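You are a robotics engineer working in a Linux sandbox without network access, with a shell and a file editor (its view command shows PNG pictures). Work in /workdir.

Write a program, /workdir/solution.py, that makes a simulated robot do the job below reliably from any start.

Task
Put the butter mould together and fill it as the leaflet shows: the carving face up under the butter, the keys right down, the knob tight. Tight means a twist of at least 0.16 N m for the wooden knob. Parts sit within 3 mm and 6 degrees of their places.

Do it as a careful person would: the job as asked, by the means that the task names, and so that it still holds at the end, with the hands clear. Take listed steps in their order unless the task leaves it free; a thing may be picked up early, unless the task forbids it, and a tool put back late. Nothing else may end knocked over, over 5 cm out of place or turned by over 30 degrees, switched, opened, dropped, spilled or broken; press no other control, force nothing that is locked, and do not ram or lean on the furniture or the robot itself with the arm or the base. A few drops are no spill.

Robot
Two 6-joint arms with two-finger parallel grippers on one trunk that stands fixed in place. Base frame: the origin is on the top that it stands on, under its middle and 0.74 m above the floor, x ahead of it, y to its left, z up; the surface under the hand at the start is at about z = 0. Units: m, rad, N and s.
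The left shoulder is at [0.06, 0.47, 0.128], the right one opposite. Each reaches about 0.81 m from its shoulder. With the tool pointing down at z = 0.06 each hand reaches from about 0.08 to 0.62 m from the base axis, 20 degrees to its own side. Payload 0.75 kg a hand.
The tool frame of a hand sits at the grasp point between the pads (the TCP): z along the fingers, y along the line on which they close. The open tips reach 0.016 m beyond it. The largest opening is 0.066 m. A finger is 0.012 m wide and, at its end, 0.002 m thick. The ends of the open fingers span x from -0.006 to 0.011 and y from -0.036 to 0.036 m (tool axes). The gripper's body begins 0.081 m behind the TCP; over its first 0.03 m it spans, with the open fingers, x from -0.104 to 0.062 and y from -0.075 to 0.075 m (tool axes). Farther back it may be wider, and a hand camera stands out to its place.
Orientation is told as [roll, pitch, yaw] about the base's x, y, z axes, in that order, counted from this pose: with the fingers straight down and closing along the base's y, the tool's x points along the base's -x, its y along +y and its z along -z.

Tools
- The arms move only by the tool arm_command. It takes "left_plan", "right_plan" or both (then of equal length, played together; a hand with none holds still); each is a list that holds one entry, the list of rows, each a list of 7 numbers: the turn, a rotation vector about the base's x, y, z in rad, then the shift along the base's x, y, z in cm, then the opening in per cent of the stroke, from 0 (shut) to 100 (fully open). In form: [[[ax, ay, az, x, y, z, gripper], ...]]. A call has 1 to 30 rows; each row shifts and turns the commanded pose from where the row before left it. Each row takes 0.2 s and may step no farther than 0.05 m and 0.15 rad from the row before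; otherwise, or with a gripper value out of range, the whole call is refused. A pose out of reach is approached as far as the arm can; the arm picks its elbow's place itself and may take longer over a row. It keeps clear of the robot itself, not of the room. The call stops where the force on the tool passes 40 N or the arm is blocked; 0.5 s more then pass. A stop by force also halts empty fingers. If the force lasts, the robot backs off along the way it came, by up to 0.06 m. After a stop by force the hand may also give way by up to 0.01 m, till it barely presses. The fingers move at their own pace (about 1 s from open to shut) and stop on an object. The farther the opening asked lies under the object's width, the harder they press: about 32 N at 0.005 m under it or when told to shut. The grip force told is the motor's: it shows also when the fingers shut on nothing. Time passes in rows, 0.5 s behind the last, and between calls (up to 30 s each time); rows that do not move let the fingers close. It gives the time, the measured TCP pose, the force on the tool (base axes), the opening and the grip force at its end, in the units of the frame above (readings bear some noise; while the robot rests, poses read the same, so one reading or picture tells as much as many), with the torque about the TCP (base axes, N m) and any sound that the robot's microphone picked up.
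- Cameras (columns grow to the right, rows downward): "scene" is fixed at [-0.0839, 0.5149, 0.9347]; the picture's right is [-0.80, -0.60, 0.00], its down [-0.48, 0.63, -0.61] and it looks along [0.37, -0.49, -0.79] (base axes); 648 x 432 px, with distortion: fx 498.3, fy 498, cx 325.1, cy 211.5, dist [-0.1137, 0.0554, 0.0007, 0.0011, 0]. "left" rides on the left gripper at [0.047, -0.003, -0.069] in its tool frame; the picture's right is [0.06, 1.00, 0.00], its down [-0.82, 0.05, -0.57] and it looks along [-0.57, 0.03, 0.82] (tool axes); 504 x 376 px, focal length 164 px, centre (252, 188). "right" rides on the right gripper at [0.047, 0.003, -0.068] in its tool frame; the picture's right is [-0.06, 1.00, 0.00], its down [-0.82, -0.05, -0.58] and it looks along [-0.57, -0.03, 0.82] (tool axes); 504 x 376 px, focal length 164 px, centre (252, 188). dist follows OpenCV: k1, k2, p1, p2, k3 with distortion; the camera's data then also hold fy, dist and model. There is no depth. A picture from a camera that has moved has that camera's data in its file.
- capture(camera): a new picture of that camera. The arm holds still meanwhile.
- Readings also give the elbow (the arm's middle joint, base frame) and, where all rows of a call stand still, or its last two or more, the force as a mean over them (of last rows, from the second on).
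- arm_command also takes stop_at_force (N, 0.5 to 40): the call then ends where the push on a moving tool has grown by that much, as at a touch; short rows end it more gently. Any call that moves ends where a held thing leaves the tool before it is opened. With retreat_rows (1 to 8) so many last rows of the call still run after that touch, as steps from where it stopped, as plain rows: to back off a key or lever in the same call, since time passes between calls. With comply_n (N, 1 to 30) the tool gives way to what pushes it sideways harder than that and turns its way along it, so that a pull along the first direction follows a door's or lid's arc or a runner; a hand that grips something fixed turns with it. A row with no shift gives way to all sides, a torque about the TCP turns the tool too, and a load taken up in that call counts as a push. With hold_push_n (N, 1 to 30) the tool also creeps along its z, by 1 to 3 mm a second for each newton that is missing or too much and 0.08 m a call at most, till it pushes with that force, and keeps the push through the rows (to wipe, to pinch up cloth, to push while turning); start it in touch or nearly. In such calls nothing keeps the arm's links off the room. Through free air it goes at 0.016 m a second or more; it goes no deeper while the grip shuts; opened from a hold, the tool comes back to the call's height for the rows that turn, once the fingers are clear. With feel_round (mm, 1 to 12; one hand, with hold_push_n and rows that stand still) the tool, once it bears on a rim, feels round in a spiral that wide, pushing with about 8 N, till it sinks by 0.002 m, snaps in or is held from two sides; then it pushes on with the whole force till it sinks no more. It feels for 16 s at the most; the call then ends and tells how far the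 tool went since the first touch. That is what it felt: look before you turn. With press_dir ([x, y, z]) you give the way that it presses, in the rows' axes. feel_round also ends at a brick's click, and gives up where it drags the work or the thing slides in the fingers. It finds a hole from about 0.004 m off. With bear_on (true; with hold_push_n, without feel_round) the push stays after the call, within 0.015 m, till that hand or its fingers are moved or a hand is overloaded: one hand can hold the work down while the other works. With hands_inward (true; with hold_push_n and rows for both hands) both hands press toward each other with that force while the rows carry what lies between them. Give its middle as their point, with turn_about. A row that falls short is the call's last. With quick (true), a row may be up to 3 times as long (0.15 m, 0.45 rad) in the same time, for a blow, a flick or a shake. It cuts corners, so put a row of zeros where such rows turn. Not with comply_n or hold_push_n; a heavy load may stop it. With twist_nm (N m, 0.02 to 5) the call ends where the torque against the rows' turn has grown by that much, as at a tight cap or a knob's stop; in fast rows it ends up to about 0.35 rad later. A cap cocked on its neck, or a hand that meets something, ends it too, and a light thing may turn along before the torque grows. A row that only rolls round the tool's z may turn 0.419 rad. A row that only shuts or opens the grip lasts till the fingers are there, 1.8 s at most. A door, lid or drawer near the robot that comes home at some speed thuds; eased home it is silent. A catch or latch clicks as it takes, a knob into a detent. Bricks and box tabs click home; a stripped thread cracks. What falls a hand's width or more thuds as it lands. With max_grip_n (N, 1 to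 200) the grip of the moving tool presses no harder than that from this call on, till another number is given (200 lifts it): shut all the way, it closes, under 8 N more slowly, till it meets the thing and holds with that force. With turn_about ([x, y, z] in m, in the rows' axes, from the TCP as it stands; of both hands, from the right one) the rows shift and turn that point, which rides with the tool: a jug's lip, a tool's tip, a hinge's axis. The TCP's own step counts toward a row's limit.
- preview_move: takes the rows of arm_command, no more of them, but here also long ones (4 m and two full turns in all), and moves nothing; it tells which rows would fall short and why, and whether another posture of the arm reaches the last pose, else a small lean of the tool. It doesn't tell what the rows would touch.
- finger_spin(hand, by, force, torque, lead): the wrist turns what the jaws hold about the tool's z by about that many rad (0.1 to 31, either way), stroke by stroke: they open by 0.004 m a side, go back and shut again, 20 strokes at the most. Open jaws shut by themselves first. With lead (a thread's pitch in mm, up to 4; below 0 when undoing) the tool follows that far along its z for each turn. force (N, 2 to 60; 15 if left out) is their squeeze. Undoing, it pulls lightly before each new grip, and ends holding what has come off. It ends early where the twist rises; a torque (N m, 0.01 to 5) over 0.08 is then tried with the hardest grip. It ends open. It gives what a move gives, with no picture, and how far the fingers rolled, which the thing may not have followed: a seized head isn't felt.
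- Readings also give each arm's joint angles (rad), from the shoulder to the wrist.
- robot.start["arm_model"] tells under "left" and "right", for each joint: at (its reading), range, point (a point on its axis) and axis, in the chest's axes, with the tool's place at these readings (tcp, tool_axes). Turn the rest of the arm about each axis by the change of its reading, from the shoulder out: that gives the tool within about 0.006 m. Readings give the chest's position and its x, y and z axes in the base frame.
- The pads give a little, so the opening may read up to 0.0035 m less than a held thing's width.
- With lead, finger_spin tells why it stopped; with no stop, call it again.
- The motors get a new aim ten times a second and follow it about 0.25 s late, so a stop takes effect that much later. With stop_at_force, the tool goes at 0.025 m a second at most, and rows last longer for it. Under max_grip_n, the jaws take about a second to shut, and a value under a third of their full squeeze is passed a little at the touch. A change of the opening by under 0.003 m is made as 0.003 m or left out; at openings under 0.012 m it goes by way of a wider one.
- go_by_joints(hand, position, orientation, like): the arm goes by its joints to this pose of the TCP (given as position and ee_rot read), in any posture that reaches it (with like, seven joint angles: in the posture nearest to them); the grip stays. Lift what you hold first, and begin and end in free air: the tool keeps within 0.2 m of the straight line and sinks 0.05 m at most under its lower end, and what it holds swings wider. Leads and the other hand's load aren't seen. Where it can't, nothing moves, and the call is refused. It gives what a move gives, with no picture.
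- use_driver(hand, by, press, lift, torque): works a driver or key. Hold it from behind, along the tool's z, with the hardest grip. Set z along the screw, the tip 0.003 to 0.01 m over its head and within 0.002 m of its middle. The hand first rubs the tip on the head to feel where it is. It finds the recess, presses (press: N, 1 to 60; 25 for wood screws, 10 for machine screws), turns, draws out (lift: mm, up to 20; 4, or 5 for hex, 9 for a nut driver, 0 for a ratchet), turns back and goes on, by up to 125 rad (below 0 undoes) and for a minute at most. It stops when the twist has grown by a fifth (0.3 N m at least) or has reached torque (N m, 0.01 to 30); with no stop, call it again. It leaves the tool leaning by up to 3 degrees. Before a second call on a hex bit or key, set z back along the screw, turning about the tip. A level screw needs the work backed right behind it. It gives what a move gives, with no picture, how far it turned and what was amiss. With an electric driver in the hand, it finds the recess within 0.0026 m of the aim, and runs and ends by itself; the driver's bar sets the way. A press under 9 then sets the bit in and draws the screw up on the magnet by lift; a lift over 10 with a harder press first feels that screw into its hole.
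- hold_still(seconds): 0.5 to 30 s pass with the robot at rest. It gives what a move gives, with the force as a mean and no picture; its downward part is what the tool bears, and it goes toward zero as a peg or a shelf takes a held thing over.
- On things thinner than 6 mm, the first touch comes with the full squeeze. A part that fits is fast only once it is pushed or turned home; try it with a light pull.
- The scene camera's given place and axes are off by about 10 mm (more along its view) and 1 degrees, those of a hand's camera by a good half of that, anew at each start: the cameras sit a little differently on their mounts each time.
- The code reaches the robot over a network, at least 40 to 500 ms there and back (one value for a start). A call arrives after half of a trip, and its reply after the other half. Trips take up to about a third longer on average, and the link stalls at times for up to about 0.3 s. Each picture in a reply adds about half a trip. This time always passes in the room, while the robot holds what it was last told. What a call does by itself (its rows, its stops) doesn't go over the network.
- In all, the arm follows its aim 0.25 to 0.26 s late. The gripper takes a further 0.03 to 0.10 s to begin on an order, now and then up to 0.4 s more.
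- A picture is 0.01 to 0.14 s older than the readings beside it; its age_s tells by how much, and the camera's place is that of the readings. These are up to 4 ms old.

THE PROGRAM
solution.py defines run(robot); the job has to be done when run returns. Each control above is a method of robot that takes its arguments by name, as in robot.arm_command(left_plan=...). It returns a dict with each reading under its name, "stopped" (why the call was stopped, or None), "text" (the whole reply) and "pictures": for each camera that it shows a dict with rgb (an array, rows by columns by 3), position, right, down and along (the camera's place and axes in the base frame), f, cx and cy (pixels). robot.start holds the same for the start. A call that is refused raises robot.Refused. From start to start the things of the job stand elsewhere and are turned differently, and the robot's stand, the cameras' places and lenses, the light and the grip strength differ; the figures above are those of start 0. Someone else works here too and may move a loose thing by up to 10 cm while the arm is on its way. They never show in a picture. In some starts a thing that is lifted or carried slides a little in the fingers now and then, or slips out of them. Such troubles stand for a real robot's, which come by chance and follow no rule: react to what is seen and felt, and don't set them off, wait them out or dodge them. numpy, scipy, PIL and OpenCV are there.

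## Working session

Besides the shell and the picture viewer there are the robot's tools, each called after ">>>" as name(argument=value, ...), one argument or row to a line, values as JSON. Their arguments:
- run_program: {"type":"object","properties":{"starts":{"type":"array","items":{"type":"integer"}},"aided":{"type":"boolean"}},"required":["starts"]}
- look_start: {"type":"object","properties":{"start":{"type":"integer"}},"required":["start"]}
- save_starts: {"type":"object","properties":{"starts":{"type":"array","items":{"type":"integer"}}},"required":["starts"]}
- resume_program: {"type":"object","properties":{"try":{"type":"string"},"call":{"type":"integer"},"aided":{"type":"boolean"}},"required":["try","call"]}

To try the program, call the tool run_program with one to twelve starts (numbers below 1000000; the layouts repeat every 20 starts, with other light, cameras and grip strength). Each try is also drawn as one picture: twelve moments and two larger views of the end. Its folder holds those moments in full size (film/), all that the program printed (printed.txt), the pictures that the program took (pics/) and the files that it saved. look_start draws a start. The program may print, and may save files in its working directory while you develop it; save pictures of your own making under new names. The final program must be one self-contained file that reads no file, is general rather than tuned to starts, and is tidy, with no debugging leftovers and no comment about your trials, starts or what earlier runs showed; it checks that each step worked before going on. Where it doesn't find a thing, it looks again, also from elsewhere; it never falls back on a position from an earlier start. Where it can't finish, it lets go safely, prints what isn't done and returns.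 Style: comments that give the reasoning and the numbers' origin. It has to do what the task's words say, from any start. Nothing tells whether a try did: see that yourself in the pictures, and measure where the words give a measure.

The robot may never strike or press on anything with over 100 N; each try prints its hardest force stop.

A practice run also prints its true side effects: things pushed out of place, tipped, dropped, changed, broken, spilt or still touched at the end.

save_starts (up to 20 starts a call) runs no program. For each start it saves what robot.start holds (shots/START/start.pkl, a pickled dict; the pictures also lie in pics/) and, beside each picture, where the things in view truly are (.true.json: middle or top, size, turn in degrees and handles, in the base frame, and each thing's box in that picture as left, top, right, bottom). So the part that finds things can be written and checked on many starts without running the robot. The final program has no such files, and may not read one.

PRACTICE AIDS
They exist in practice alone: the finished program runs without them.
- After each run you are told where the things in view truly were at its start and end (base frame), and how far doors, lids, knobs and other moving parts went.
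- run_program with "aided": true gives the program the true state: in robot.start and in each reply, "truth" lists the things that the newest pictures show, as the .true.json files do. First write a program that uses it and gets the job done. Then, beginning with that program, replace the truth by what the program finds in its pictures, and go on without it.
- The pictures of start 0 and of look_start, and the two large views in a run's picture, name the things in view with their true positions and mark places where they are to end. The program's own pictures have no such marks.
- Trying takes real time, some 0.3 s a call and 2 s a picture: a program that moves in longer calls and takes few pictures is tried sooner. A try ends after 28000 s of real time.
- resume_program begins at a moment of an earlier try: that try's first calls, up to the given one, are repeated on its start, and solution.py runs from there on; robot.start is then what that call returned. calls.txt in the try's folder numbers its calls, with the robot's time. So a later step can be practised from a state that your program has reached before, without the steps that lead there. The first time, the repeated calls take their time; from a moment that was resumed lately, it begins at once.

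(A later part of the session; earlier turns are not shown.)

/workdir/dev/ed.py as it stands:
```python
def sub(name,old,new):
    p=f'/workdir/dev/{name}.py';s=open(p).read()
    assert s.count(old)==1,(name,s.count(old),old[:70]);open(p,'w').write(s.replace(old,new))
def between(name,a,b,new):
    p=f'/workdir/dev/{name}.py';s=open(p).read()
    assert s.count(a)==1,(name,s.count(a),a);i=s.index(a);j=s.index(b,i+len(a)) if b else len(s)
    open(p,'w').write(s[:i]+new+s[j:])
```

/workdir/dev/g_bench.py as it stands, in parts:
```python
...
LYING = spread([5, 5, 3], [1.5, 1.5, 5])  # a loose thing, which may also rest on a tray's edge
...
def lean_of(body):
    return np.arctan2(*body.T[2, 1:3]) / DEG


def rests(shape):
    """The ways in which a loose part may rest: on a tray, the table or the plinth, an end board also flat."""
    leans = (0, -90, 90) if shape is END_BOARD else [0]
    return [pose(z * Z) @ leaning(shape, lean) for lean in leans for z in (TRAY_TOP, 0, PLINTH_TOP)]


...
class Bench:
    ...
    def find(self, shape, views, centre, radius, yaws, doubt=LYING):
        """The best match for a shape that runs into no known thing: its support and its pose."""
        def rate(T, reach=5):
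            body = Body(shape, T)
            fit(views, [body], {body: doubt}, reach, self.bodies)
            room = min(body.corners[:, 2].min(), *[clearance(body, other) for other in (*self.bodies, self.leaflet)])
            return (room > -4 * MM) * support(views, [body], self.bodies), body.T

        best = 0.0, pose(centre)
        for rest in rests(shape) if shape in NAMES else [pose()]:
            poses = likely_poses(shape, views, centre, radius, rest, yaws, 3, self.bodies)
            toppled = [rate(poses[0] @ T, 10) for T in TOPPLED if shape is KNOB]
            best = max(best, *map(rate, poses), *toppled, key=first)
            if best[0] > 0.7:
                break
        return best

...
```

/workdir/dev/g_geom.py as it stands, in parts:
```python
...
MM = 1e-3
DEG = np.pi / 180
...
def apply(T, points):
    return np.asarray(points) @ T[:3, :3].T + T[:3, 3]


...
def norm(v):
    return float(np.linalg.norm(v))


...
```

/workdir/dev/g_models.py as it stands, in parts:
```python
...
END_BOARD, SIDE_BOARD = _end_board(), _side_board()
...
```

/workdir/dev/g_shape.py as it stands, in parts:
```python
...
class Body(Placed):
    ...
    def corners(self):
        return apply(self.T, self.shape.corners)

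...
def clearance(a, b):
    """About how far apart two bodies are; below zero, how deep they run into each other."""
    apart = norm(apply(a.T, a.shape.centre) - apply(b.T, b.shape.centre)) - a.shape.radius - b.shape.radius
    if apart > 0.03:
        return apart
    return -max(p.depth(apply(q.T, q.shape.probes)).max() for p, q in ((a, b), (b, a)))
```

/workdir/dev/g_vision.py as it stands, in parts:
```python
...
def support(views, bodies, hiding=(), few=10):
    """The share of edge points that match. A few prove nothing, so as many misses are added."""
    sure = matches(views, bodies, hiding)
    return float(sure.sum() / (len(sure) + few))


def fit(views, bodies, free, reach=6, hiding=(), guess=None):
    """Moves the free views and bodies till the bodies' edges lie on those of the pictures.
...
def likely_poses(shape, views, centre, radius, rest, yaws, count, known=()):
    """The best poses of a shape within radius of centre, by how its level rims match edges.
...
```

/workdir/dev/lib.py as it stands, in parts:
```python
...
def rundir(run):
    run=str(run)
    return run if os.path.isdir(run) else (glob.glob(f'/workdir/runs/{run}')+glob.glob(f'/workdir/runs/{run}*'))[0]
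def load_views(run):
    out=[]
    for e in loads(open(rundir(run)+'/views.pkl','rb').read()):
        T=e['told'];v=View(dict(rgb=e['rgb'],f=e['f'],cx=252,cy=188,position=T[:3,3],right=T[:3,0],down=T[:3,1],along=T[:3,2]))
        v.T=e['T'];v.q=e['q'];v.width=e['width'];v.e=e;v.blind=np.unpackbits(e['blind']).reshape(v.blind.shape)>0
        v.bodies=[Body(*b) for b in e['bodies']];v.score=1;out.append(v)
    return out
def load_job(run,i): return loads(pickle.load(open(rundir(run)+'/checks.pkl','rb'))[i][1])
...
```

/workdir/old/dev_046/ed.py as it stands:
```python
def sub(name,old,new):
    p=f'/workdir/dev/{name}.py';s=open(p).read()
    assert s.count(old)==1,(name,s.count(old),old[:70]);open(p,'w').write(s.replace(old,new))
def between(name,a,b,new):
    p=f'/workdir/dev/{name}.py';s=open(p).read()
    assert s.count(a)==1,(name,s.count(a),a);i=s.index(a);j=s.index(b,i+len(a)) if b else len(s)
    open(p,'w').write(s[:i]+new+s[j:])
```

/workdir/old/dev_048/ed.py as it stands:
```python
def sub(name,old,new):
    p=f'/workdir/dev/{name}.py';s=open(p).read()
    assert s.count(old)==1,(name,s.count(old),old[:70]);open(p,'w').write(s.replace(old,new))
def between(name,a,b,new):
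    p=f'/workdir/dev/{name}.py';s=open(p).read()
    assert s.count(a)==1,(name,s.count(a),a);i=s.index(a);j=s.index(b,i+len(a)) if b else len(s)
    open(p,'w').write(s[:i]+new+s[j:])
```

```bash
cd /workdir; export OMP_NUM_THREADS=1 OPENBLAS_NUM_THREADS=1; cat dev/x_flat.py; cat dev/x_dev.py; grep -n "=====" runs/055_start143/log.txt | head -30; python3 dev/lk.py 055_start143 0,1,2 looks en | cut -c1-220 | head -70
```

```text
# ---- experiment: an end board is laid flat in an awkward place; the first pecks of the knob are rejected
def _setup(job):
    rng = np.random.default_rng(int(abs(job.hands[0].q[0]) * 1e6) % 100000)
    LOG['label'] = 'setup'
    b = max(job.loose(END_BOARD), key=lambda b: -b.T[1, 3]); other = [o for o in job.loose(END_BOARD) if o is not b]
    loose = job.loose; job.loose = lambda s: [b] if s is END_BOARD else loose(s)
    try:
        job.relocate(END_BOARD, -90)
        for _ in range(40):
            x, y, yaw = rng.uniform(0.12, 0.45), rng.uniform(-0.1, 0.42), rng.uniform(-180, 180); keep = b.T; ok = False
            for z in (0, TRAY_TOP):
                b.T = T = pose([x, y, z]) @ leaning(END_BOARD, lean_of(Body(END_BOARD, keep)), yaw)
                c = b.corners; c = c[c[:, 2] < c[:, 2].min() + 2 * MM] - 3 * MM * Z
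                if min(clearance(b, o) for o in job.others(b) + [job.leaflet, TRUNK]) > -1 * MM and (z == 0 or any((o.depth(c) > 0).all() for o in job.others(b))): ok = True; break
            ok = ok and job.choose(END_BOARD, job.ways_to_table(END_BOARD), job.hands, STEEP)[0] == np.inf
            b.T = keep
            if ok:
                R = inv(job.plinth.T) @ T; ways = [[lifted(R, 40), R]]; tilts = np.arange(-40, 41, 20) - lean_of(b)
                if job.choose(END_BOARD, ways, job.hands, tilts)[0] < np.inf:
                    job.set_down(job.fetch(END_BOARD, ways, job.hands, tilts, limits=())[-1]); note('LAID', x, y, z, yaw); job.lose(b); break
    finally: del job.loose
_adv = Job.advance
def _adv2(job):
    if job.mapped and not LOG.get('laid') and CFG.get('flat'):
        LOG['laid'] = True; _setup(job); return True
    return _adv(job)
Job.advance = _adv2
_tt = Job.takes_thread
def _tt2(self):
    LOG['pecks'] = LOG.get('pecks', 0) + 1
    if LOG['pecks'] > CFG.get('reject', 0): return _tt(self)
    hand = self.hand; height = 6.5 + (hand.grasp - UPRIGHT)[2, 3] / MM
    def tell(tag):
        self.watch(hand); t = {t['name']: t['centre'] for t in LOG['truth']}
        note('REJ', tag, (self.held - self.stud)[:3, 3] / MM, 'knob', t.get('wooden knob', [0] * 3)[2] * 1000 - 120.5, 'presser', t.get('presser plate', [0] * 3)[2] * 1000 - 93.7)
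    self.stroke(height, 0, TURN); tell('in')
    self.stroke(height + 2.5, TURN, -0.3); tell('back')
    hand.shift(6 * MM * Z, pace=0.004); tell('up')
    return False
Job.takes_thread = _tt2
# ---- development shim: logs, checkpoints
import pickle, io, os, time, traceback, json
CFG = json.load(open('/workdir/dev/cfg.json')) if os.path.exists('/workdir/dev/cfg.json') else {}
np.set_printoptions(linewidth=200, suppress=True, precision=2)
LOG = dict(views=[], lines=[], calls=0, truth=None, t=0, label='')
def note(*a):
    LOG['lines'].append(f"[{LOG['calls']} {LOG['t']:.0f}s] " + ' '.join(str(x) for x in a))
class Proxy:
    def __init__(s, robot): s.r = robot; s.start = robot.start; s.Refused = robot.Refused
    def __getattr__(s, name):
        def call(**k):
            try: r = getattr(s.r, name)(**k)
            except s.r.Refused as e: note('REFUSED', name, e); raise
            if LOG['calls'] > CFG.get('calls', 1100): raise Stop
            LOG['calls'] += 1; LOG['t'] = r.get('t', LOG['t']); LOG['reply'] = r
            if r.get('truth') is not None and name == 'capture': _moved(r['truth']); LOG['truth'] = r['truth']
            if r.get('stopped'): note('STOPPED', name, r['stopped'])
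            if r.get('sound') or 'ound' in r.get('text', '').replace('round', ''): note('SOUND', r.get('sound'), [l for l in r['text'].split('\n') if 'ound' in l])
            if name not in ('arm_command', 'capture', 'go_by_joints'): note(name, k, r['text'][:700].replace('\n', ' | '))
            return r
        return call
SEEN = []
def _moved(truth):
    new = [t for t in truth if not any(t['name'] == o['name'] and norm(np.array(t['centre']) - o['centre']) < 0.0025 and abs(wrap(t['yaw'] - o['yaw'], 360)) < 3 and abs(t['tilt'] - o['tilt']) < 3 for o in SEEN)]
    if new and LOG['label'] != 'survey' and SEEN: note('   true', *[f"{t['name'].split()[-2]} {t['centre']} {t['yaw']} {t['tilt']};" for t in new])
    SEEN.extend(new)
def _names(): return {id(v): k for k, v in globals().items() if isinstance(v, (Shape, type)) and k[0] != '_' and (isinstance(v, Shape) or v.__module__ == __name__)}
def dumps(o):
    N = _names(); f = io.BytesIO()
    class P(pickle.Pickler):
        def persistent_id(s, x): return 'ROBOT' if isinstance(x, Proxy) else N.get(id(x))
    P(f).dump(o); return f.getvalue()
def loads(b, robot=None):
    class U(pickle.Unpickler):
        def persistent_load(s, k): return robot if k == 'ROBOT' else globals()[k]
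    return U(io.BytesIO(b)).load()
def rel(job, T):
    A = inv(job.plinth.T) @ T; R = A[:3, :3]
    if R[0, 0] < 0: R = R @ rot(Z * np.pi)
    return f'{A[:3, 3] / MM - [0, 0, 22]} {rotvec(R) / DEG}'
def wrap_method(cls, name, after, before=None):
    f = getattr(cls, name)
    def g(s, *a, **k):
        if before: before(s, *a, **k)
        try: r = f(s, *a, **k)
        except Trouble:
            if name in ('watch', 'check_loose'): after(s, None, *a, **k)
            raise
        after(s, r, *a, **k); return r
    setattr(cls, name, g)
def keep(job, hand, view, tag=''):
    B = job.bodies
    e = dict(rgb=view.rgb, T=view.T, told=view.told, q=view.q, f=view.f, blind=np.packbits(view.blind), side=hand.side, width=view.width, call=LOG['calls'], label=LOG['label'] + tag,
        bodies=[(b.shape, b.T, b.name) for b in B], seats=[b.seat for b in B], load=B.index(hand.load) if hand.load else None, hold=hand.load.local if hand.load else None, mount=hand.mount, lens=hand.lens, truth=LOG['truth'])
    if LOG['views'] and LOG['views'][-1]['rgb'] is view.rgb: LOG['views'][-1] = e
    else: LOG['views'].append(e)
def _look(s, view, hand, *a):
    keep(s, hand, view); LOG['view'] = view
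    o = f'look#{len(LOG["views"]) - 1} {view.score:.2f} left {hand.leftover * 1000}'
    if hand.load: o += f'\n      load {hand.load.score:.2f} at {rel(s, hand.load.T)} tips {apply(hand.grasp, TIP) / MM} {rotvec(hand.grasp[:3, :3] @ GRASPS[hand.load.shape].pose(np.sign(hand.load.local[0, 1]) * -1, 0)[:3, :3].T) / DEG}'
    note(o)
def _watch(s, view, hand):
    keep(s, hand, LOG['view']); o = f'\n      mould {s.plinth.score:.2f} at {gap(s.plinth.T, LOG.setdefault("plinth", s.plinth.T))[[0, 1, 5]] / [MM, MM, DEG]}'
    if hand.load: o += f'\n      now {rel(s, hand.load.T)}'
    for b in s.seated():
        if b.shape in (END_BOARD, KNOB, PRESSER) or not hand.load: o += f'\n      {b.name[:2]} {gap(b.local, b.seat) / np.repeat([MM, DEG], 3)}'
    LOG['lines'][-1] += o
def _loose(s, r, hand, body, *a):
    keep(s, hand, LOG['view']); LOG['lines'].append(f'      {body.name} {body.score:.2f} at {rel(s, body.T)}')
class Stop(Exception): pass
def install():
    global best_fit
    wrap_method(Bench, 'look', _look); wrap_method(Bench, 'watch', _watch); wrap_method(Bench, 'check_loose', _loose)
    wrap_method(Bench, 'glance', lambda s, v, hand, *a: keep(s, hand, v, ' glance'))
    wrap_method(Bench, 'locate', lambda s, r, b, v, *a: note('locate', b.name, r, f'{b.score:.2f} at', rel(s, b.T), len(v)))
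    wrap_method(Bench, 'map_table', lambda s, r, v: note('mapped', np.array([b.score for b in s.bodies]), np.array([[w.score for w in v[h]] for h in s.hands]).ravel(), 'leaflet', rel(s, s.leaflet.T)))
    wrap_method(Worker, 'plan', lambda s, r, hand, body, *a, **k: note('plan', hand.side, body.name, f'{r[0]:.2f}', r[1], None if r[2] is None else f'z {r[2][:3, 2]} x {r[2][:3, 0]}'))
    bf = best_fit
    def best_fit(item, doubt, views, bodies, reach, hiding=(), guesses=(), judge=support):
        if getattr(judge, '__name__', '') == 'judge' and len(guesses) < 8: return bf(item, doubt, views, bodies, reach, hiding, guesses, judge)
        T = item.T; b = judge(views, bodies, hiding) if judge is not support else 0
        r = bf(item, doubt, views, bodies, reach, hiding, guesses, judge)
        if isinstance(item, Body) and guesses: note('wide', NAMES.get(item.shape, item.name), f'{float(b):.2f} to {r[0]:.2f} at', gap(item.T, T) / np.repeat([MM, DEG], 3))
        return r
    def _thread(s, r):
        note('thread', r, (s.held - s.stud)[:3, 3] / MM, [(t['name'].split()[0], t['centre']) for t in LOG['truth'] or [] if t['name'] in ('wooden knob', 'presser plate')])
    wrap_method(Job, 'takes_thread', _thread)
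    def _bt(s, r, *a):
        N = {t['name']: t['centre'] for t in LOG['truth'] or []}
        if s.seated(BUTTER) and not s.seated(PRESSER): note('butter est', r[:2] / MM, 'is', (np.array(N.get('butter block', np.nan)) - N.get('mould plinth', np.nan)) / MM)
    wrap_method(Job, 'butter_offset', _bt)
    wrap_method(Bench, 'search_mould', lambda s, r: note('mould found', s.plinth.T[:3, 3] / MM, yaw_of(s.plinth.T) / DEG))
    wrap_method(Job, 'poise', lambda s, r, T: note('poised', (s.hand.T - T)[:3, 3] / MM))
    wrap_method(Hand, 'roll', lambda s, r, a: note(f'roll {a:.2f} shifted', (s.T - LOG['T'])[:3, 3] / MM, f'tw {s.twist:.2f} w {s.width / MM:.1f}'), lambda s, a: LOG.update(T=s.T))
    wrap_method(Bench, 'confirm', lambda s, r, v, b: note('confirmed', b.name, f'{b.score:.2f} at n', len(matches(v, [b], s.others(b)))))
    def _mv(s, r, *T, n='', **k):
        p = s.load.local[:3, 3] if s.load else TIP; T = [t for t in T if np.ndim(t) == 2]
        note(n, s.side[0], 'off', (apply(s.T, p) - apply(T[-1], p)) / MM, gap(s.T, T[-1])[3:] / DEG, f'q2 {s.q[2]:.2f}', f'tw {s.twist:.2f} w {s.width / MM:.1f}')
    for n in ('travel', 'move'): wrap_method(Hand, n, lambda s, r, *T, n=n, **k: _mv(s, r, *T, n=n))
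    def _relax(s, r): note('relax', s.side[0], (s.T - LOG['T'])[:3, 3] / MM)
    wrap_method(Hand, 'relax', _relax, lambda s: LOG.update(T=s.T))
    def _bring(s, r, *T, **k): LOG['lines'][-1] = LOG['lines'][-1].split(' move ')[0] + f' bring miss {r} now {rel(s, s.hand.load.T)} trim {s.trim / MM}'
    wrap_method(Worker, 'bring', _bring)
    wrap_method(Worker, 'enter', lambda s, r, *a, **k: note('entered', s.trim / MM))
    wrap_method(Hand, 'grip', lambda s, r, o, **k: note('grip', f'{o / MM:.0f} -> {s.width / MM:.1f}', LOG['reply'].get(s.side + '_grasp_force')))
    advance = Job.advance
    def _advance(job):
        i = LOG['i']; LOG['i'] += 1; LOG['job'] = job
        LOG['label'] = 'survey' if not job.mapped else 'mould' if job.astray else 'search' if job.lost else 'review' if not job.reviewed else NAMES[job.due()[0][0]] if job.due() else 'end'
        LOG['checks'][i] = (LOG['calls'], dumps(job)); LOG['steps'].append(f"{i}:{LOG['label'].split()[0]}@{LOG['calls']}")
        if i >= CFG.get('last', 999) or LOG['troubles'] > CFG.get('troubles', 6): raise Stop
        note('=====', i, LOG['label'])
        try: return advance(job)
        except Trouble as t:
            note('TROUBLE', t); LOG['troubles'] += 1; LOG['steps'].append('!'); raise
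    Job.advance = _advance
_run = run
def run(robot):
    global Job
    install(); robot = Proxy(robot); LOG.update(i=0, checks={}, steps=[], troubles=0); cls = Job
    try:
        if CFG.get('resume'):
            old = pickle.load(open(f"/workdir/runs/{CFG['resume']}/checks.pkl", 'rb')); LOG['i'] = first = CFG['first']
            job = loads(old[first][1], robot); LOG['calls'] = old[first][0]; job.astray = False
            for b in job.bodies + job.lost: b.source = getattr(b, 'source', getattr(job, 'sources', {}).get(b, b.T if b.shape in SLENDER else None))
            LOG['checks'] = {k: v for k, v in old.items() if k < first}
            cls.__new__ = lambda c, *a: job; cls.__init__ = lambda s, r: None
        if robot.start.get('truth'): _moved(robot.start['truth'])
        _run(robot)
    except Stop: pass
    except Exception:
        note(traceback.format_exc()); print(traceback.format_exc()[-600:])
    print(' '.join(LOG['steps']), f"t {LOG['t']:.0f} cpu {time.process_time():.0f}")
    open('log.txt', 'w').write('\n'.join(LOG['lines']) + '\n'); open('views.pkl', 'wb').write(dumps(LOG['views'])); pickle.dump(LOG['checks'], open('checks.pkl', 'wb'))
1:[0 0s] ===== 0 survey
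31:[43 115s] ===== 1 end board
126:[94 268s] ===== 2 search
134:[102 299s] ===== 3 end board
198:[135 369s] ===== 4 end board
282:[175 460s] ===== 5 search
290:[182 483s] ===== 6 review
295:[184 492s] ===== 7 end board
368:[218 566s] ===== 8 carved block
463:[252 652s] ===== 9 side board
630:[343 813s] ===== 10 review
639:[346 825s] ===== 11 side board
796:[429 971s] ===== 12 review
804:[432 983s] ===== 13 side board
960:[514 1128s] ===== 14 review
968:[517 1140s] ===== 15 side board
1146:[614 1310s] ===== 16 review
1154:[617 1322s] ===== 17 side board
0 ===== 0 survey
43 locate end board True 0.83 at [-117.2 151.1 -11.9] [-0.4 -0.4 -1] 9
43 locate end board True 0.83 at [-33.2 235.4 -11.7] [0 -0.1 0.1] 9
43 locate carved block True 0.82 at [153.5 313.5 -11.8] [-0.3 -0.7 -52.8] 9
43 locate butter True 0.79 at [129 -176.7 -9.8] [0.9 -4.8 24.4] 9
43 locate presser True 0.76 at [54.6 -447.1 -12.3] [-0.4 -0.2 -78.4] 9
43 locate knob True 0.81 at [137.8 -275.4 -12.8] [-0.1 0.1 0.4] 9
43 mapped [0.8 0.9 0.8 0.8 0.8 0.7 0.7 0.7 0.7 0.8 0.8 0.8 0.8 0.8 0.8] [0.8 0.8 0.8 0.8 0.8 0.8 0.9 0.8 0.8 0.8 0.8 0.8 0.8 0.8 0.8 0.8 0.8 0.8] leaflet [207.6 0.2 -22] [0 0 0]
43 ===== 1 end board
43 plan left end board 4.1 0 z [0 0.8 -0.6] x [0 -0.6 -0.8]
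43 plan left end board 4.1 0 z [0 0.8 -0.6] x [0 -0.6 -0.8]
48 look#19 0.79 | end board 0.81 at [-117 152 -12.4] [-0.2 0 -1.2]
50 look#20 0.77 | end board 0.81 at [-117.1 152.3 -12] [0.2 0 -1.4]
52 grip 0 -> 55 32.7
54 true end [217 172 77] -92 8;
54 look#21 0.78 | 0.69 tips [0.2 -5.2 50.9] [52.7 0.9 1.1]
58 true end [167 4 132] 99 104;
58 look#22 0.80 | 0.67 tips [0.2 -4.9 50.9] [52.7 0.9 1.1] | mould 0.87 at [0 0 0] | now [-143.7 -34 117.6] [-95.9 -31.2 39.8]
60 true end [168 13 33] 124 96;
60 look#23 0.80 | 0.66 tips [0.2 -4.8 51] [52.7 0.9 1] | mould 0.83 at [0.2 -0.3 0] | now [-142.9 -26 14.8] [-84.7 -35 35.5]
62 true end [168 12 13] 123 96;
62 look#24 0.66 | 0.69 tips [0.3 -4.8 51] [52.7 0.8 1] | mould 0.71 at [0 -0.2 -0.1] | now [-142.9 -26.6 -5.7] [-84.8 -34.7 35.3]
65 true end [169 11 9] 45 90;
65 look#25 0.70 | 0.81 tips [0.3 -9.7 51] [52.2 0.8 1]
66 relax l [0.2 0.7 0.1]
67 grip 66 -> 65.9 0
69 true end [168 11 9] -39 90;
69 look#26 0.80 | end board 0.85 at [-142.5 -30.1 -12.7] [-84.8 -34.5 34.4]
69 plan left end board 4.5 0 z [0 0.8 -0.6] x [0 -0.6 -0.8]
69 plan left end board inf None None
69 plan right end board 5.3 0 z [0 0.8 -0.6] x [0 0.6 0.8]
69 plan left end board inf None None
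69 plan right end board inf None None
69 plan left end board 0 0 z [0 1 0] x [0 0 1]
69 plan left end board 0 0 z [0 1 0] x [0 0 1]
73 look#27 0.75 | end board 0.86 at [-142.3 -29.2 -12.7] [-85.6 -34.6 34.5]
75 look#28 0.72 | end board 0.84 at [-142.3 -29.7 -12.5] [-85.2 -34.4 34.5]
77 grip 0 -> 55 32.8
79 true end [167 11 43] -58 90;
79 look#29 0.77 | 0.79 tips [-0.1 0.5 13.3] [89.4 -0.3 0.5]
82 true end [197 46 129] 105 80;
82 look#30 0.75 | 0.70 tips [0 0.5 13.4] [89.4 -0.3 0.5] | mould 0.85 at [0.1 -0.3 0] | now [-166.7 51.4 101.3] [70.6 42.3 38.4]
84 true end [194 56 35] -167 90;
84 look#31 0.79 | 0.72 tips [-0.1 0.5 13.4] [89.4 -0.3 0.5] | mould 0.82 at [0 1.1 -0.3] | now [-169.9 59.7 13.8] [82.7 41.9 42]
86 true end [194 57 17] 142 90;
86 look#32 0.67 | 0.75 tips [-0.1 0.5 13.4] [89.4 -0.3 0.5] | mould 0.77 at [-0.1 0.5 -0.1] | now [-169.8 61.4 -4.2] [82.3 42 42.1]
90 true end [195 54 9] 167 90;
90 look#33 0.71 | 0.74 tips [-0.1 0.5 13.4] [89.4 -0.3 0.5]
91 relax l [0.1 0.5 -0.2]
92 grip 66 -> 66 0
94 true end [195 54 9] 151 90;
94 look#34 0.81 | end board 0.88 at [-169.3 59.5 -11.8] [82.5 42 41.8]
94 LAID 0.2 0.1 0 -126.9
94 ===== 2 search
97 look#35 0.76
99 look#36 0.82
102 look#37 0.79
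102 locate end board True 0.74 at [-104.8 12.8 -6.7] [-88.5 -44.6 40.2] 3
```

```bash
cd /workdir; export OMP_NUM_THREADS=1 OPENBLAS_NUM_THREADS=1; cat > dev/fl.py <<'E'
exec(open('/workdir/dev/lib.py').read())
import re
for run in sys.argv[1:]:
    log=open(rundir(run)+'/log.txt').read()
    V=load_views(run)
    for m in re.finditer(r'===== (\d+) search\n((?:.*look#.*\n)+).*locate end board (\w+) (\S+)',log):
        ids=[int(x) for x in re.findall(r'look#(\d+)',m.group(2))]
        job=load_job(run,int(m.group(1)));views=[V[i] for i in ids];body=job.lost[0]
        if body.shape is not END_BOARD: continue
        tr=[t for t in views[-1].e['truth'] if t['name']=='end board']
        print(run,m.group(1),m.group(3),m.group(4),'last',body.T[:3,3]*1000,lean_of(body),[(t['centre'],t['tilt']) for t in tr])
        last=body.T[:3,3]*[1,1,0];yaws=np.arange(-90,90,4)*DEG;out=[]
        t0=time.time()
        for rest in rests(END_BOARD):
            res=[]
            for T in likely_poses(END_BOARD,views,last,0.13,rest,yaws,3,job.bodies):
                b=Body(END_BOARD,T);fit(views,[b],{b:LYING},5,job.bodies)
                room=min(b.corners[:,2].min(),*[clearance(b,o) for o in (*job.bodies,job.leaflet)])
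                res.append(((room>-4*MM)*support(views,[b],job.bodies),b.T))
            s,T=max(res,key=first);out.append(f'{s:.2f}({T[:3,2]@body.T[:3,2]:+.0f},{norm(apply(T,END_BOARD.centre)-apply(body.T,END_BOARD.centre))*1000:.0f})')
        print('   ',*out,f'{time.time()-t0:.1f}s')
E
ls runs | grep -E "^05[45]"; python3 dev/fl.py $(ls runs | grep -E "^05[45]")
```

```text
054_start124
054_start129
054_start130
054_start134
054_start135
054_start136
054_start137
054_start138
055_start139
055_start140
055_start141
055_start143
055_start149
055_start150
055_start151
055_start154
```

```bash
cd /workdir; export OMP_NUM_THREADS=1 OPENBLAS_NUM_THREADS=1; sed -n 124,135p runs/055_start143/log.txt | cut -c1-150; sed -i 's/===== (\\d+) search\\n((?:.\*look#.\*\\n)+)/===== (\\d+) search\\n((?:.*\\n){1,14}?)/' dev/fl.py; grep -n finditer dev/fl.py;  python3 dev/fl.py $(ls runs | grep -E "^05[45]")
```

```text
      end board 0.88 at [-169.32   59.47  -11.82] [82.55 42.02 41.8 ]
[94 268s] LAID 0.20103075474121923 0.05663692339451429 0 -126.94622286198859
[94 268s] ===== 2 search
[96 282s] travel l off [-0.74  0.   -0.88] [ 0.26 -0.01 -0.24] q2 1.48 tw -0.01 w 66.0
[97 282s] look#35 0.76 left [ 0.79 -0.16 -0.03  0.68 -0.21  1.89]
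[98 288s] travel l off [-0.08 -1.45  0.74] [-0.37 -0.16  0.01] q2 1.49 tw 0.03 w 66.0
[99 288s] look#36 0.82 left [ 0.56  0.08 -0.28 -1.86  1.76  1.53]
[101 299s] travel l off [-0.35  0.67  0.9 ] [-0.03 -0.13 -0.1 ] q2 1.49 tw 0.02 w 66.0
[102 299s] look#37 0.79 left [ 0.21  0.42 -0.31  1.49 -2.53 -0.51]
[102 299s] locate end board True 0.74 at [-104.84   12.8    -6.66] [-88.54 -44.57  40.17] 3
[102 299s] ===== 3 end board
[102 299s] plan left end board 0.25 0.0 z [ 0.   -0.26 -0.97] x [-0.    0.97 -0.26]
6:    for m in re.finditer(r'===== (\d+) search\n((?:.*\n){1,14}?).*locate end board (\w+) (\S+)',log):
055_start139 2 True 0.85 last [ 97.09 263.07   9.56] -90.77747052830134 [([0.127, 0.271, 0.009], 90), ([0.297, 0.376, 0.045], 0)]
    0.39(-0,29) 0.41(-0,25) 0.38(+0,42) 0.85(+1,2) 0.86(+1,2) 0.84(+1,2) 0.71(-1,10) 0.71(-1,10) 0.71(-1,11) 3.4s
055_start140 2 True 0.87 last [161.95  74.92  35.19] -0.17871624398177782 [([0.302, 0.15, 0.045], 0), ([0.15, 0.129, 0.015], 90)]
    0.35(+1,57) 0.00(+1,68) 0.44(+1,137) 0.87(+0,76) 0.87(+0,76) 0.87(+0,76) 0.72(-0,82) 0.73(-0,82) 0.73(-0,82) 3.1s
055_start141 2 True 0.86 last [453.7  354.91  19.35] -90.25086110612493 [([0.302, 0.25, 0.045], 0), ([0.406, 0.36, 0.019], 90)]
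    0.00(-0,59) 0.00(-0,77) 0.32(+0,64) 0.86(+1,1) 0.86(+1,1) 0.86(+1,1) 0.70(-1,9) 0.70(-1,9) 0.70(-1,9) 3.2s
055_start143 2 True 0.74 last [171.72  76.11  10.17] -89.89428560553861 [([0.302, 0.25, 0.045], 0), ([0.195, 0.054, 0.009], 90)]
    0.42(+0,27) 0.38(-0,30) 0.38(+0,42) 0.74(-1,10) 0.69(-1,9) 0.76(-1,10) 0.86(+1,1) 0.87(+1,1) 0.85(+1,1) 3.3s
055_start143 5 True 0.72 last [341.62  72.52  14.03] -2.2441388338699775 [([0.335, -0.044, 0.049], 0), ([0.336, 0.108, 0.031], 90)]
    0.00(+1,104) 0.00(+1,107) 0.00(+1,108) 0.00(+0,107) 0.00(+0,69) 0.72(+0,31) 0.00(-0,112) 0.00(-0,71) 0.85(-0,38) 3.1s
055_start149 2 True 0.87 last [175.12 100.36  10.26] -89.63136795003958 [([0.137, 0.091, 0.009], 90), ([0.22, 0.358, 0.045], 0)]
    0.38(+0,70) 0.35(+0,60) 0.39(+0,67) 0.87(+1,1) 0.71(-1,9) 0.72(-1,9) 0.88(+1,1) 0.87(+1,1) 0.87(+1,1) 3.2s
055_start150 2 True 0.83 last [166.68 175.11  37.64] 1.0237056381574994 [([0.302, 0.25, 0.045], 0), ([0.164, 0.217, 0.016], 88)]
    0.42(+1,104) 0.33(+1,68) 0.44(+1,137) 0.83(+0,78) 0.83(+0,78) 0.83(+0,78) 0.72(-0,85) 0.72(-0,85) 0.72(-0,85) 2.9s
055_start151 5 True 0.87 last [165.38  33.5    8.04] 74.91631580018013 [([0.335, 0.007, 0.049], 0), ([0.17, 0.063, 0.009], 90)]
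    0.37(+0,26) 0.36(+0,166) 0.37(+0,168) 0.87(+1,9) 0.87(+1,9) 0.88(+1,9) 0.77(-1,9) 0.77(-1,9) 0.77(-1,8) 3.3s
055_start154 2 True 0.83 last [191.23 -54.98  10.04] -90.37229645159873 [([0.302, 0.15, 0.045], 0), ([0.177, -0.09, 0.009], 90)]
    0.40(-0,166) 0.35(+0,163) 0.36(+0,176) 0.69(-1,9) 0.69(-1,9) 0.69(-1,9) 0.83(+1,1) 0.83(+1,1) 0.83(+1,1) 3.2s
055_start154 5 True 0.86 last [200.32 -71.72   8.62] 89.87904376039228 [([0.335, -0.144, 0.049], 0), ([0.172, -0.048, 0.009], 90)]
    0.36(+0,50) 0.35(-0,35) 0.38(+0,50) 0.86(+1,2) 0.86(+1,2) 0.82(+1,2) 0.70(-1,9) 0.70(-1,9) 0.70(-1,9) 3.1s
```

```bash
cd /workdir; export OMP_NUM_THREADS=1 OPENBLAS_NUM_THREADS=1; python3 - <<'E'
exec(open('/workdir/dev/ed.py').read())
sub('g_bench',"""            if best[0] > 0.7:
                break
        return best""","""            if best[0] > 0.7 and best[1][2, 2] > 0.9:  # a lying end board matches that well end for end, too
                break
        return best""")
E
for r in 151 154; do grep -E "=====|TROUBLE" runs/055_start$r/log.txt | tr '\n' ' ' | cut -c1-900; echo; done; python3 dev/lk.py 055_start151 1,2,3,4,5,6 looks en | grep -v "plan " | cut -c1-200 | tail -n +14 | head -75
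```

```text
[0 0s] ===== 0 survey [43 110s] ===== 1 end board [81 228s] TROUBLE the left arm cannot reach [0.13 0.38 0.14] [83 231s] ===== 2 end board [83 231s] TROUBLE the left arm cannot reach [ 0.33 -0.01  0.06] [99 260s] ===== 3 end board [131 318s] ===== 4 end board [138 334s] TROUBLE the fingers have not closed well on the end board [141 339s] ===== 5 search [148 362s] ===== 6 review [150 370s] ===== 7 end board [232 511s] ===== 8 carved block [260 568s] ===== 9 side board [318 668s] ===== 10 side board [373 765s] ===== 11 key [414 846s] ===== 12 key [457 931s] ===== 13 key [498 1007s] ===== 14 key [540 1088s] ===== 15 butter [575 1153s] ===== 16 presser [609 1218s] ===== 17 knob [835 1735s] ===== 18 end 

[0 0s] ===== 0 survey [43 97s] ===== 1 end board [94 226s] ===== 2 search [101 248s] ===== 3 end board [134 306s] ===== 4 end board [182 392s] TROUBLE there is no way to take the end board [185 397s] ===== 5 search [194 428s] ===== 6 review [196 435s] ===== 7 end board [253 537s] ===== 8 carved block [282 589s] ===== 9 side board [390 738s] ===== 10 side board [454 833s] ===== 11 key [496 901s] ===== 12 key [538 972s] ===== 13 key [579 1037s] ===== 14 key [621 1108s] ===== 15 butter [657 1168s] ===== 16 presser [667 1187s] TROUBLE the right arm was stopped in row 6 (right hand): the held thing left the tool; the commanded pose is now the measured one [670 1190s] ===== 17 search [677 1211s] ===== 18 review [679 1218s] ===== 19 presser [713 1276s] ===== 20 knob [902 1672s] ===== 21 end 

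64 look#25 0.67 | 0.81 tips [0.4 -7.9 52.8] [52.6 0.3 0.5]
65 relax l [-0.8 -0.7 0.1]
66 grip 66 -> 66 0.1
68 true end [170 62 9] -39 90;
68 look#26 0.79 | end board 0.83 at [-141.6 -28.7 -11.7] [-85.2 -34.4 34.5]
72 look#27 0.75 | end board 0.84 at [-140.7 -28.3 -12.2] [-85.5 -34.7 34.8]
74 look#28 0.75 | end board 0.84 at [-140.7 -28.7 -12.5] [-85.2 -34.6 34.9]
76 grip 0 -> 55.1 32.7
78 true end [169 62 42] -56 89;
78 look#29 0.78 | 0.80 tips [-0.1 0.6 14.8] [89.7 0 0.4]
81 true end [177 376 188] 132 75;
81 look#30 0.37 | 0.74 tips [-0.1 0.6 14.8] [89.7 0 0.4] | mould 0.70 at [-0.1 -0.1 -0.1] | now [-191 291.4 158.7] [-89.5 8.8 -89.6]
81 TROUBLE the left arm cannot reach [0.1 0.4 0.1]
82 grip 0 -> 55.1 32.8
83 ===== 2 end board
83 TROUBLE the left arm cannot reach [0.3 0 0.1]
84 grip 0 -> 55.1 33
86 true end [173 59 123] -110 83;
86 look#31 0.80 | 0.75 tips [-0.1 0.6 14.8] [89.7 0 0.4] | mould 0.82 at [0.6 0.2 0] | now [-162 -41.3 97] [-83.2 -2 -1.9]
88 true end [171 65 48] -91 74;
88 look#32 0.67 | 0.75 tips [-0.1 0.7 14.4] [89.8 0.1 0.4] | mould 0.65 at [0.7 0.5 -0.1] | now [-164.9 -33.8 17] [-73.8 -0.1 -0.1]
90 true end [171 65 25] -91 74;
90 look#33 0.58 | 0.79 tips [-0.1 0.7 14.4] [89.8 0.1 0.4] | mould 0.58 at [1.3 1.3 0.1] | now [-165.3 -34.3 -6.5] [-73.6 0.1 -0.5]
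94 true end [170 65 18] -90 74;
94 look#34 0.66 | 0.79 tips [-0.1 0.7 14.4] [89.8 0.1 0.4]
95 relax l [-0.5 -0.6 0.5]
96 grip 66 -> 66 0.1
98 true end [170 63 9] -73 90;
98 look#35 0.73 | end board 0.58 at [-165.6 -35.5 -14.1] [-74.8 -0.4 0.2]
99 ===== 3 end board
102 look#36 0.82 | end board 0.82 at [-33.5 234.1 -12.3] [0 -0.2 0]
104 look#37 0.81 | end board 0.83 at [-33.6 233.9 -12.4] [-0.1 -0.2 0]
106 grip 0 -> 55.1 32.9
108 true end [302 300 79] -90 0;
108 look#38 0.81 | 0.81 tips [-0.4 -0.2 55.9] [-10.2 -0.4 -0.3]
110 true end [336 8 149] -90 6;
110 look#39 0.76 | 0.78 tips [-0.4 -0.2 55.9] [-10.2 -0.4 -0.3] | mould 0.87 at [0.7 0.5 0.1] | now [4 -61.1 92.3] [-5.5 -3.6 0.3]
112 true end [336 5 87] -90 0;
112 look#40 0.74 | 0.80 tips [-0.4 -0.2 55.9] [-10.2 -0.4 -0.3] | mould 0.86 at [0.7 0.6 0.1] | now [0.9 -60.1 30.1] [-0.2 -0.6 0.1]
114 true end [335 5 66] -90 0;
114 look#41 0.73 | 0.81 tips [-0.5 -0.2 55.9] [-10.2 -0.4 -0.3] | mould 0.85 at [0.4 0.5 0.1] | now [0.1 -60.3 9.6] [-0.3 0 0]
122 true end [335 6 52] -90 0;
122 look#42 0.71 | 0.79 tips [-0.4 -0.2 55.8] [-9.4 -0.4 -0.3] | mould 0.80 at [0.3 0.5 0.2] | now [-0.3 -59.9 -4.5] [-1 -0.1 0]
122 entered [-0.4 0.5 0]
125 true end [335 6 49] -90 0;
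125 look#43 0.72 | 0.76 tips [-0.4 -0.2 55.8] [-9.4 -0.4 -0.3] | mould 0.79 at [0.1 0.5 0.2] | now [0.1 -59.5 -7.8] [-0.4 -0.1 0.1]
126 relax l [-0.6 -0.1 0.3]
127 grip 65 -> 64.9 0
129 look#44 0.78 | mould 0.86 at [0.3 0.8 0.2] | en [-0.1 0.2 0 0.3 -0.1 0]
131 look#45 0.80 | mould 0.85 at [0.8 0.5 0] | en [-0.4 0.4 -0.1 0.2 0.2 0]
131 confirmed end board 0.86 at n 521
131 ===== 4 end board
134 look#46 0.76 | end board 0.56 at [-164.5 -31.7 -13.4] [-74.8 -2.2 1.8]
136 look#47 0.71 | end board 0.49 at [-164.6 -32.5 -13.9] [-74.9 -1.9 1.3]
138 grip 0 -> 0 26.4
138 TROUBLE the fingers have not closed well on the end board
139 grip 10 -> 10 0.1
141 ===== 5 search
143 look#48 0.79
145 look#49 0.79
148 look#50 0.76
148 locate end board True 0.87 at [-164.7 -38.2 -13] [-89.1 -1.1 0] 3
148 ===== 6 review
150 look#51 0.80 | mould 0.84 at [0.8 0.5 0] | en [-0.2 0.4 -0.1 0.2 0 0.1]
```

```bash
cd /workdir; export OMP_NUM_THREADS=1 OPENBLAS_NUM_THREADS=1; python3 dev/lk.py 055_start154 9 looks | grep -v "plan " | cut -c1-190 | tail -n +8; grep -E "=====|TROUBLE" runs/055_start139/log.txt | tr '\n' ' ' | cut -c1-900
```

```text
294 look#100 0.78 | 0.75 tips [-0.2 11.7 44.3] [-35.1 -0.3 0.3] | mould 0.77 at [1.1 0.2 0.1] | now [84.4 0.3 91.3] [-3.8 -3.4 4]
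296 true side [417 -84 80] -86 0;
296 look#101 0.81 | 0.72 tips [-0.2 11.7 44.3] [-35.1 -0.3 0.3] | mould 0.82 at [1.6 0.5 0.2] | now [81.2 0.8 27.1] [0 -0.6 4]
298 true side [417 -84 58] -86 0;
298 look#102 0.78 | 0.73 tips [-0.2 11.7 44.3] [-35.1 -0.3 0.3] | mould 0.78 at [1.7 0.7 0.3] | now [81.2 0.6 4.9] [0.1 -0.2 3.8]
300 true side [418 -85 53] -86 0;
300 look#103 0.79 | 0.74 tips [-0.2 11.7 44.6] [-35.7 -0.3 0.3] | mould 0.78 at [1.7 0.6 0.3] | now [82.4 -0.5 -0.4] [-0.1 -0.3 4.3]
308 true side [408 -82 53] -86 0;
308 look#104 0.77 | 0.70 tips [-0.1 11.4 44.6] [-35.7 -0.3 0.5] | mould 0.81 at [2.4 0.3 0.1] | now [72.4 1.7 -0.5] [0.1 -0.5 3.7]
316 look#105 0.76 | 0.66 tips [-0.2 12 44.6] [-35.7 -0.5 0.9] | mould 0.80 at [2.4 0.7 0.1] | now [73.4 2.5 -0.7] [-0.3 -0.7 4.1]
325 true end [333 -24 49] -89 3;
325 look#106 0.56 | 0.71 tips [-0.3 11.5 44.6] [-35.7 -0.4 0.6]
325 wide plinth 0.00 to 0.66 at [0.7 3.7 0 0 0 1.1] | mould 0.80 at [2.3 2.3 0.9] | now [72 1.9 -0.1] [-0.2 -0.5 3.9]
333 true side [408 -77 53] -85 0; end [333 -25 49] -89 0;
333 look#107 0.70 | 0.74 tips [-0.4 11.5 44.5] [-35.7 -0.4 0.6] | mould 0.79 at [1.8 3 0.8] | now [74.4 6.2 -0.4] [-0.1 -0.8 4.7]
342 true side [403 -83 53] -85 0;
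342 look#108 0.77 | 0.68 tips [-0.2 11.6 44.5] [-35.7 -0.3 0.5] | mould 0.77 at [1.3 3.1 0.8] | now [69 0.3 -0.5] [-0.2 -0.1 4.5]
342 entered [-0.6 -1.4 0]
350 true side [398 -83 53] -87 0;
350 look#109 0.76 | 0.69 tips [-0.3 11.4 44.5] [-35.7 -0.3 0.3] | mould 0.76 at [1 2.9 0.8] | now [64.1 0 -0.6] [-0.2 -0.3 2.4]
350 entered [0.6 0 0]
351 grip 0 -> 11.8 10.1
353 look#110 0.75 | 0.76 tips [-0.4 11.4 44.2] [-35.9 -0.2 0.2] | mould 0.74 at [0.9 2.7 0.7] | now [64 0.1 -0.3] [0.1 -0.1 2.4]
360 true side [381 -83 53] -89 0;
360 look#111 0.72 | 0.65 tips [-0.3 11.6 44.2] [-35.9 -0.2 0.1] | mould 0.76 at [0.6 2.4 0.5] | now [47.4 0.8 -0.3] [0 -0.1 0.6]
362 look#112 0.71 | 0.68 tips [-0.3 11.6 44.2] [-36.7 -0.2 0.2] | mould 0.75 at [0.3 2.4 0.5] | now [47.6 -0.4 -0.3] [0 -0.2 0.5]
368 true side [373 -83 53] -89 0;
368 look#113 0.74 | 0.63 tips [-0.3 11.6 44.2] [-36.7 -0.2 0.2] | mould 0.77 at [0.3 2.3 0.6] | now [39.4 0.5 -0.6] [-0.1 -0.2 0.2]
370 look#114 0.76 | 0.65 tips [-0.3 11.6 44.5] [-37.1 -0.2 0.2] | mould 0.78 at [0.3 2.5 0.6] | now [39.1 0.1 -0.7] [0.1 -0.1 0.2]
374 true side [370 -83 53] -89 0;
374 look#115 0.76 | 0.67 tips [-0.2 11.2 44.5] [-37.1 -0.3 0.3] | mould 0.78 at [0.4 2.1 0.6] | now [36 0.8 -0.8] [0 0 0.2]
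375 relax l [-1.9 0 0.2]
376 grip 20 -> 19.8 0
378 grip 0 -> 11.8 9.1
380 look#116 0.68 | 0.68 tips [-0.4 10.6 44.3] [-35.3 -0.1 -0.1] | mould 0.74 at [0.2 1.8 0.6] | now [34.8 0.2 -0.4] [-0.2 0.1 0.3]
384 look#117 0.72 | 0.66 tips [-0.5 11.1 44.3] [-35.3 -0.1 -0.1] | mould 0.72 at [0.2 1.5 0.6] | now [34.8 0 -0.6] [0.1 -0.1 0.2]
385 relax l [-0.8 -0.2 0]
386 grip 22 -> 21.7 0.1
388 look#118 0.79 | mould 0.81 at [0.1 1.6 0.6]
390 look#119 0.79 | mould 0.82 at [-1 0.9 0.6]
390 wide side board 350.74 to 462.40 at [0.6 -0.3 -1.1 0.3 0.5 -0.1]
390 confirmed side board 0.53 at n 292
[0 0s] ===== 0 survey [43 98s] ===== 1 end board [92 222s] ===== 2 search [100 248s] ===== 3 end board [140 313s] ===== 4 end board [230 456s] ===== 5 carved block [258 505s] ===== 6 side board [322 597s] ===== 7 side board [422 742s] ===== 8 key [463 810s] ===== 9 key [505 880s] ===== 10 key [546 945s] ===== 11 key [588 1018s] ===== 12 butter [623 1078s] ===== 13 presser [658 1137s] ===== 14 knob [865 1576s] ===== 15 end 
```

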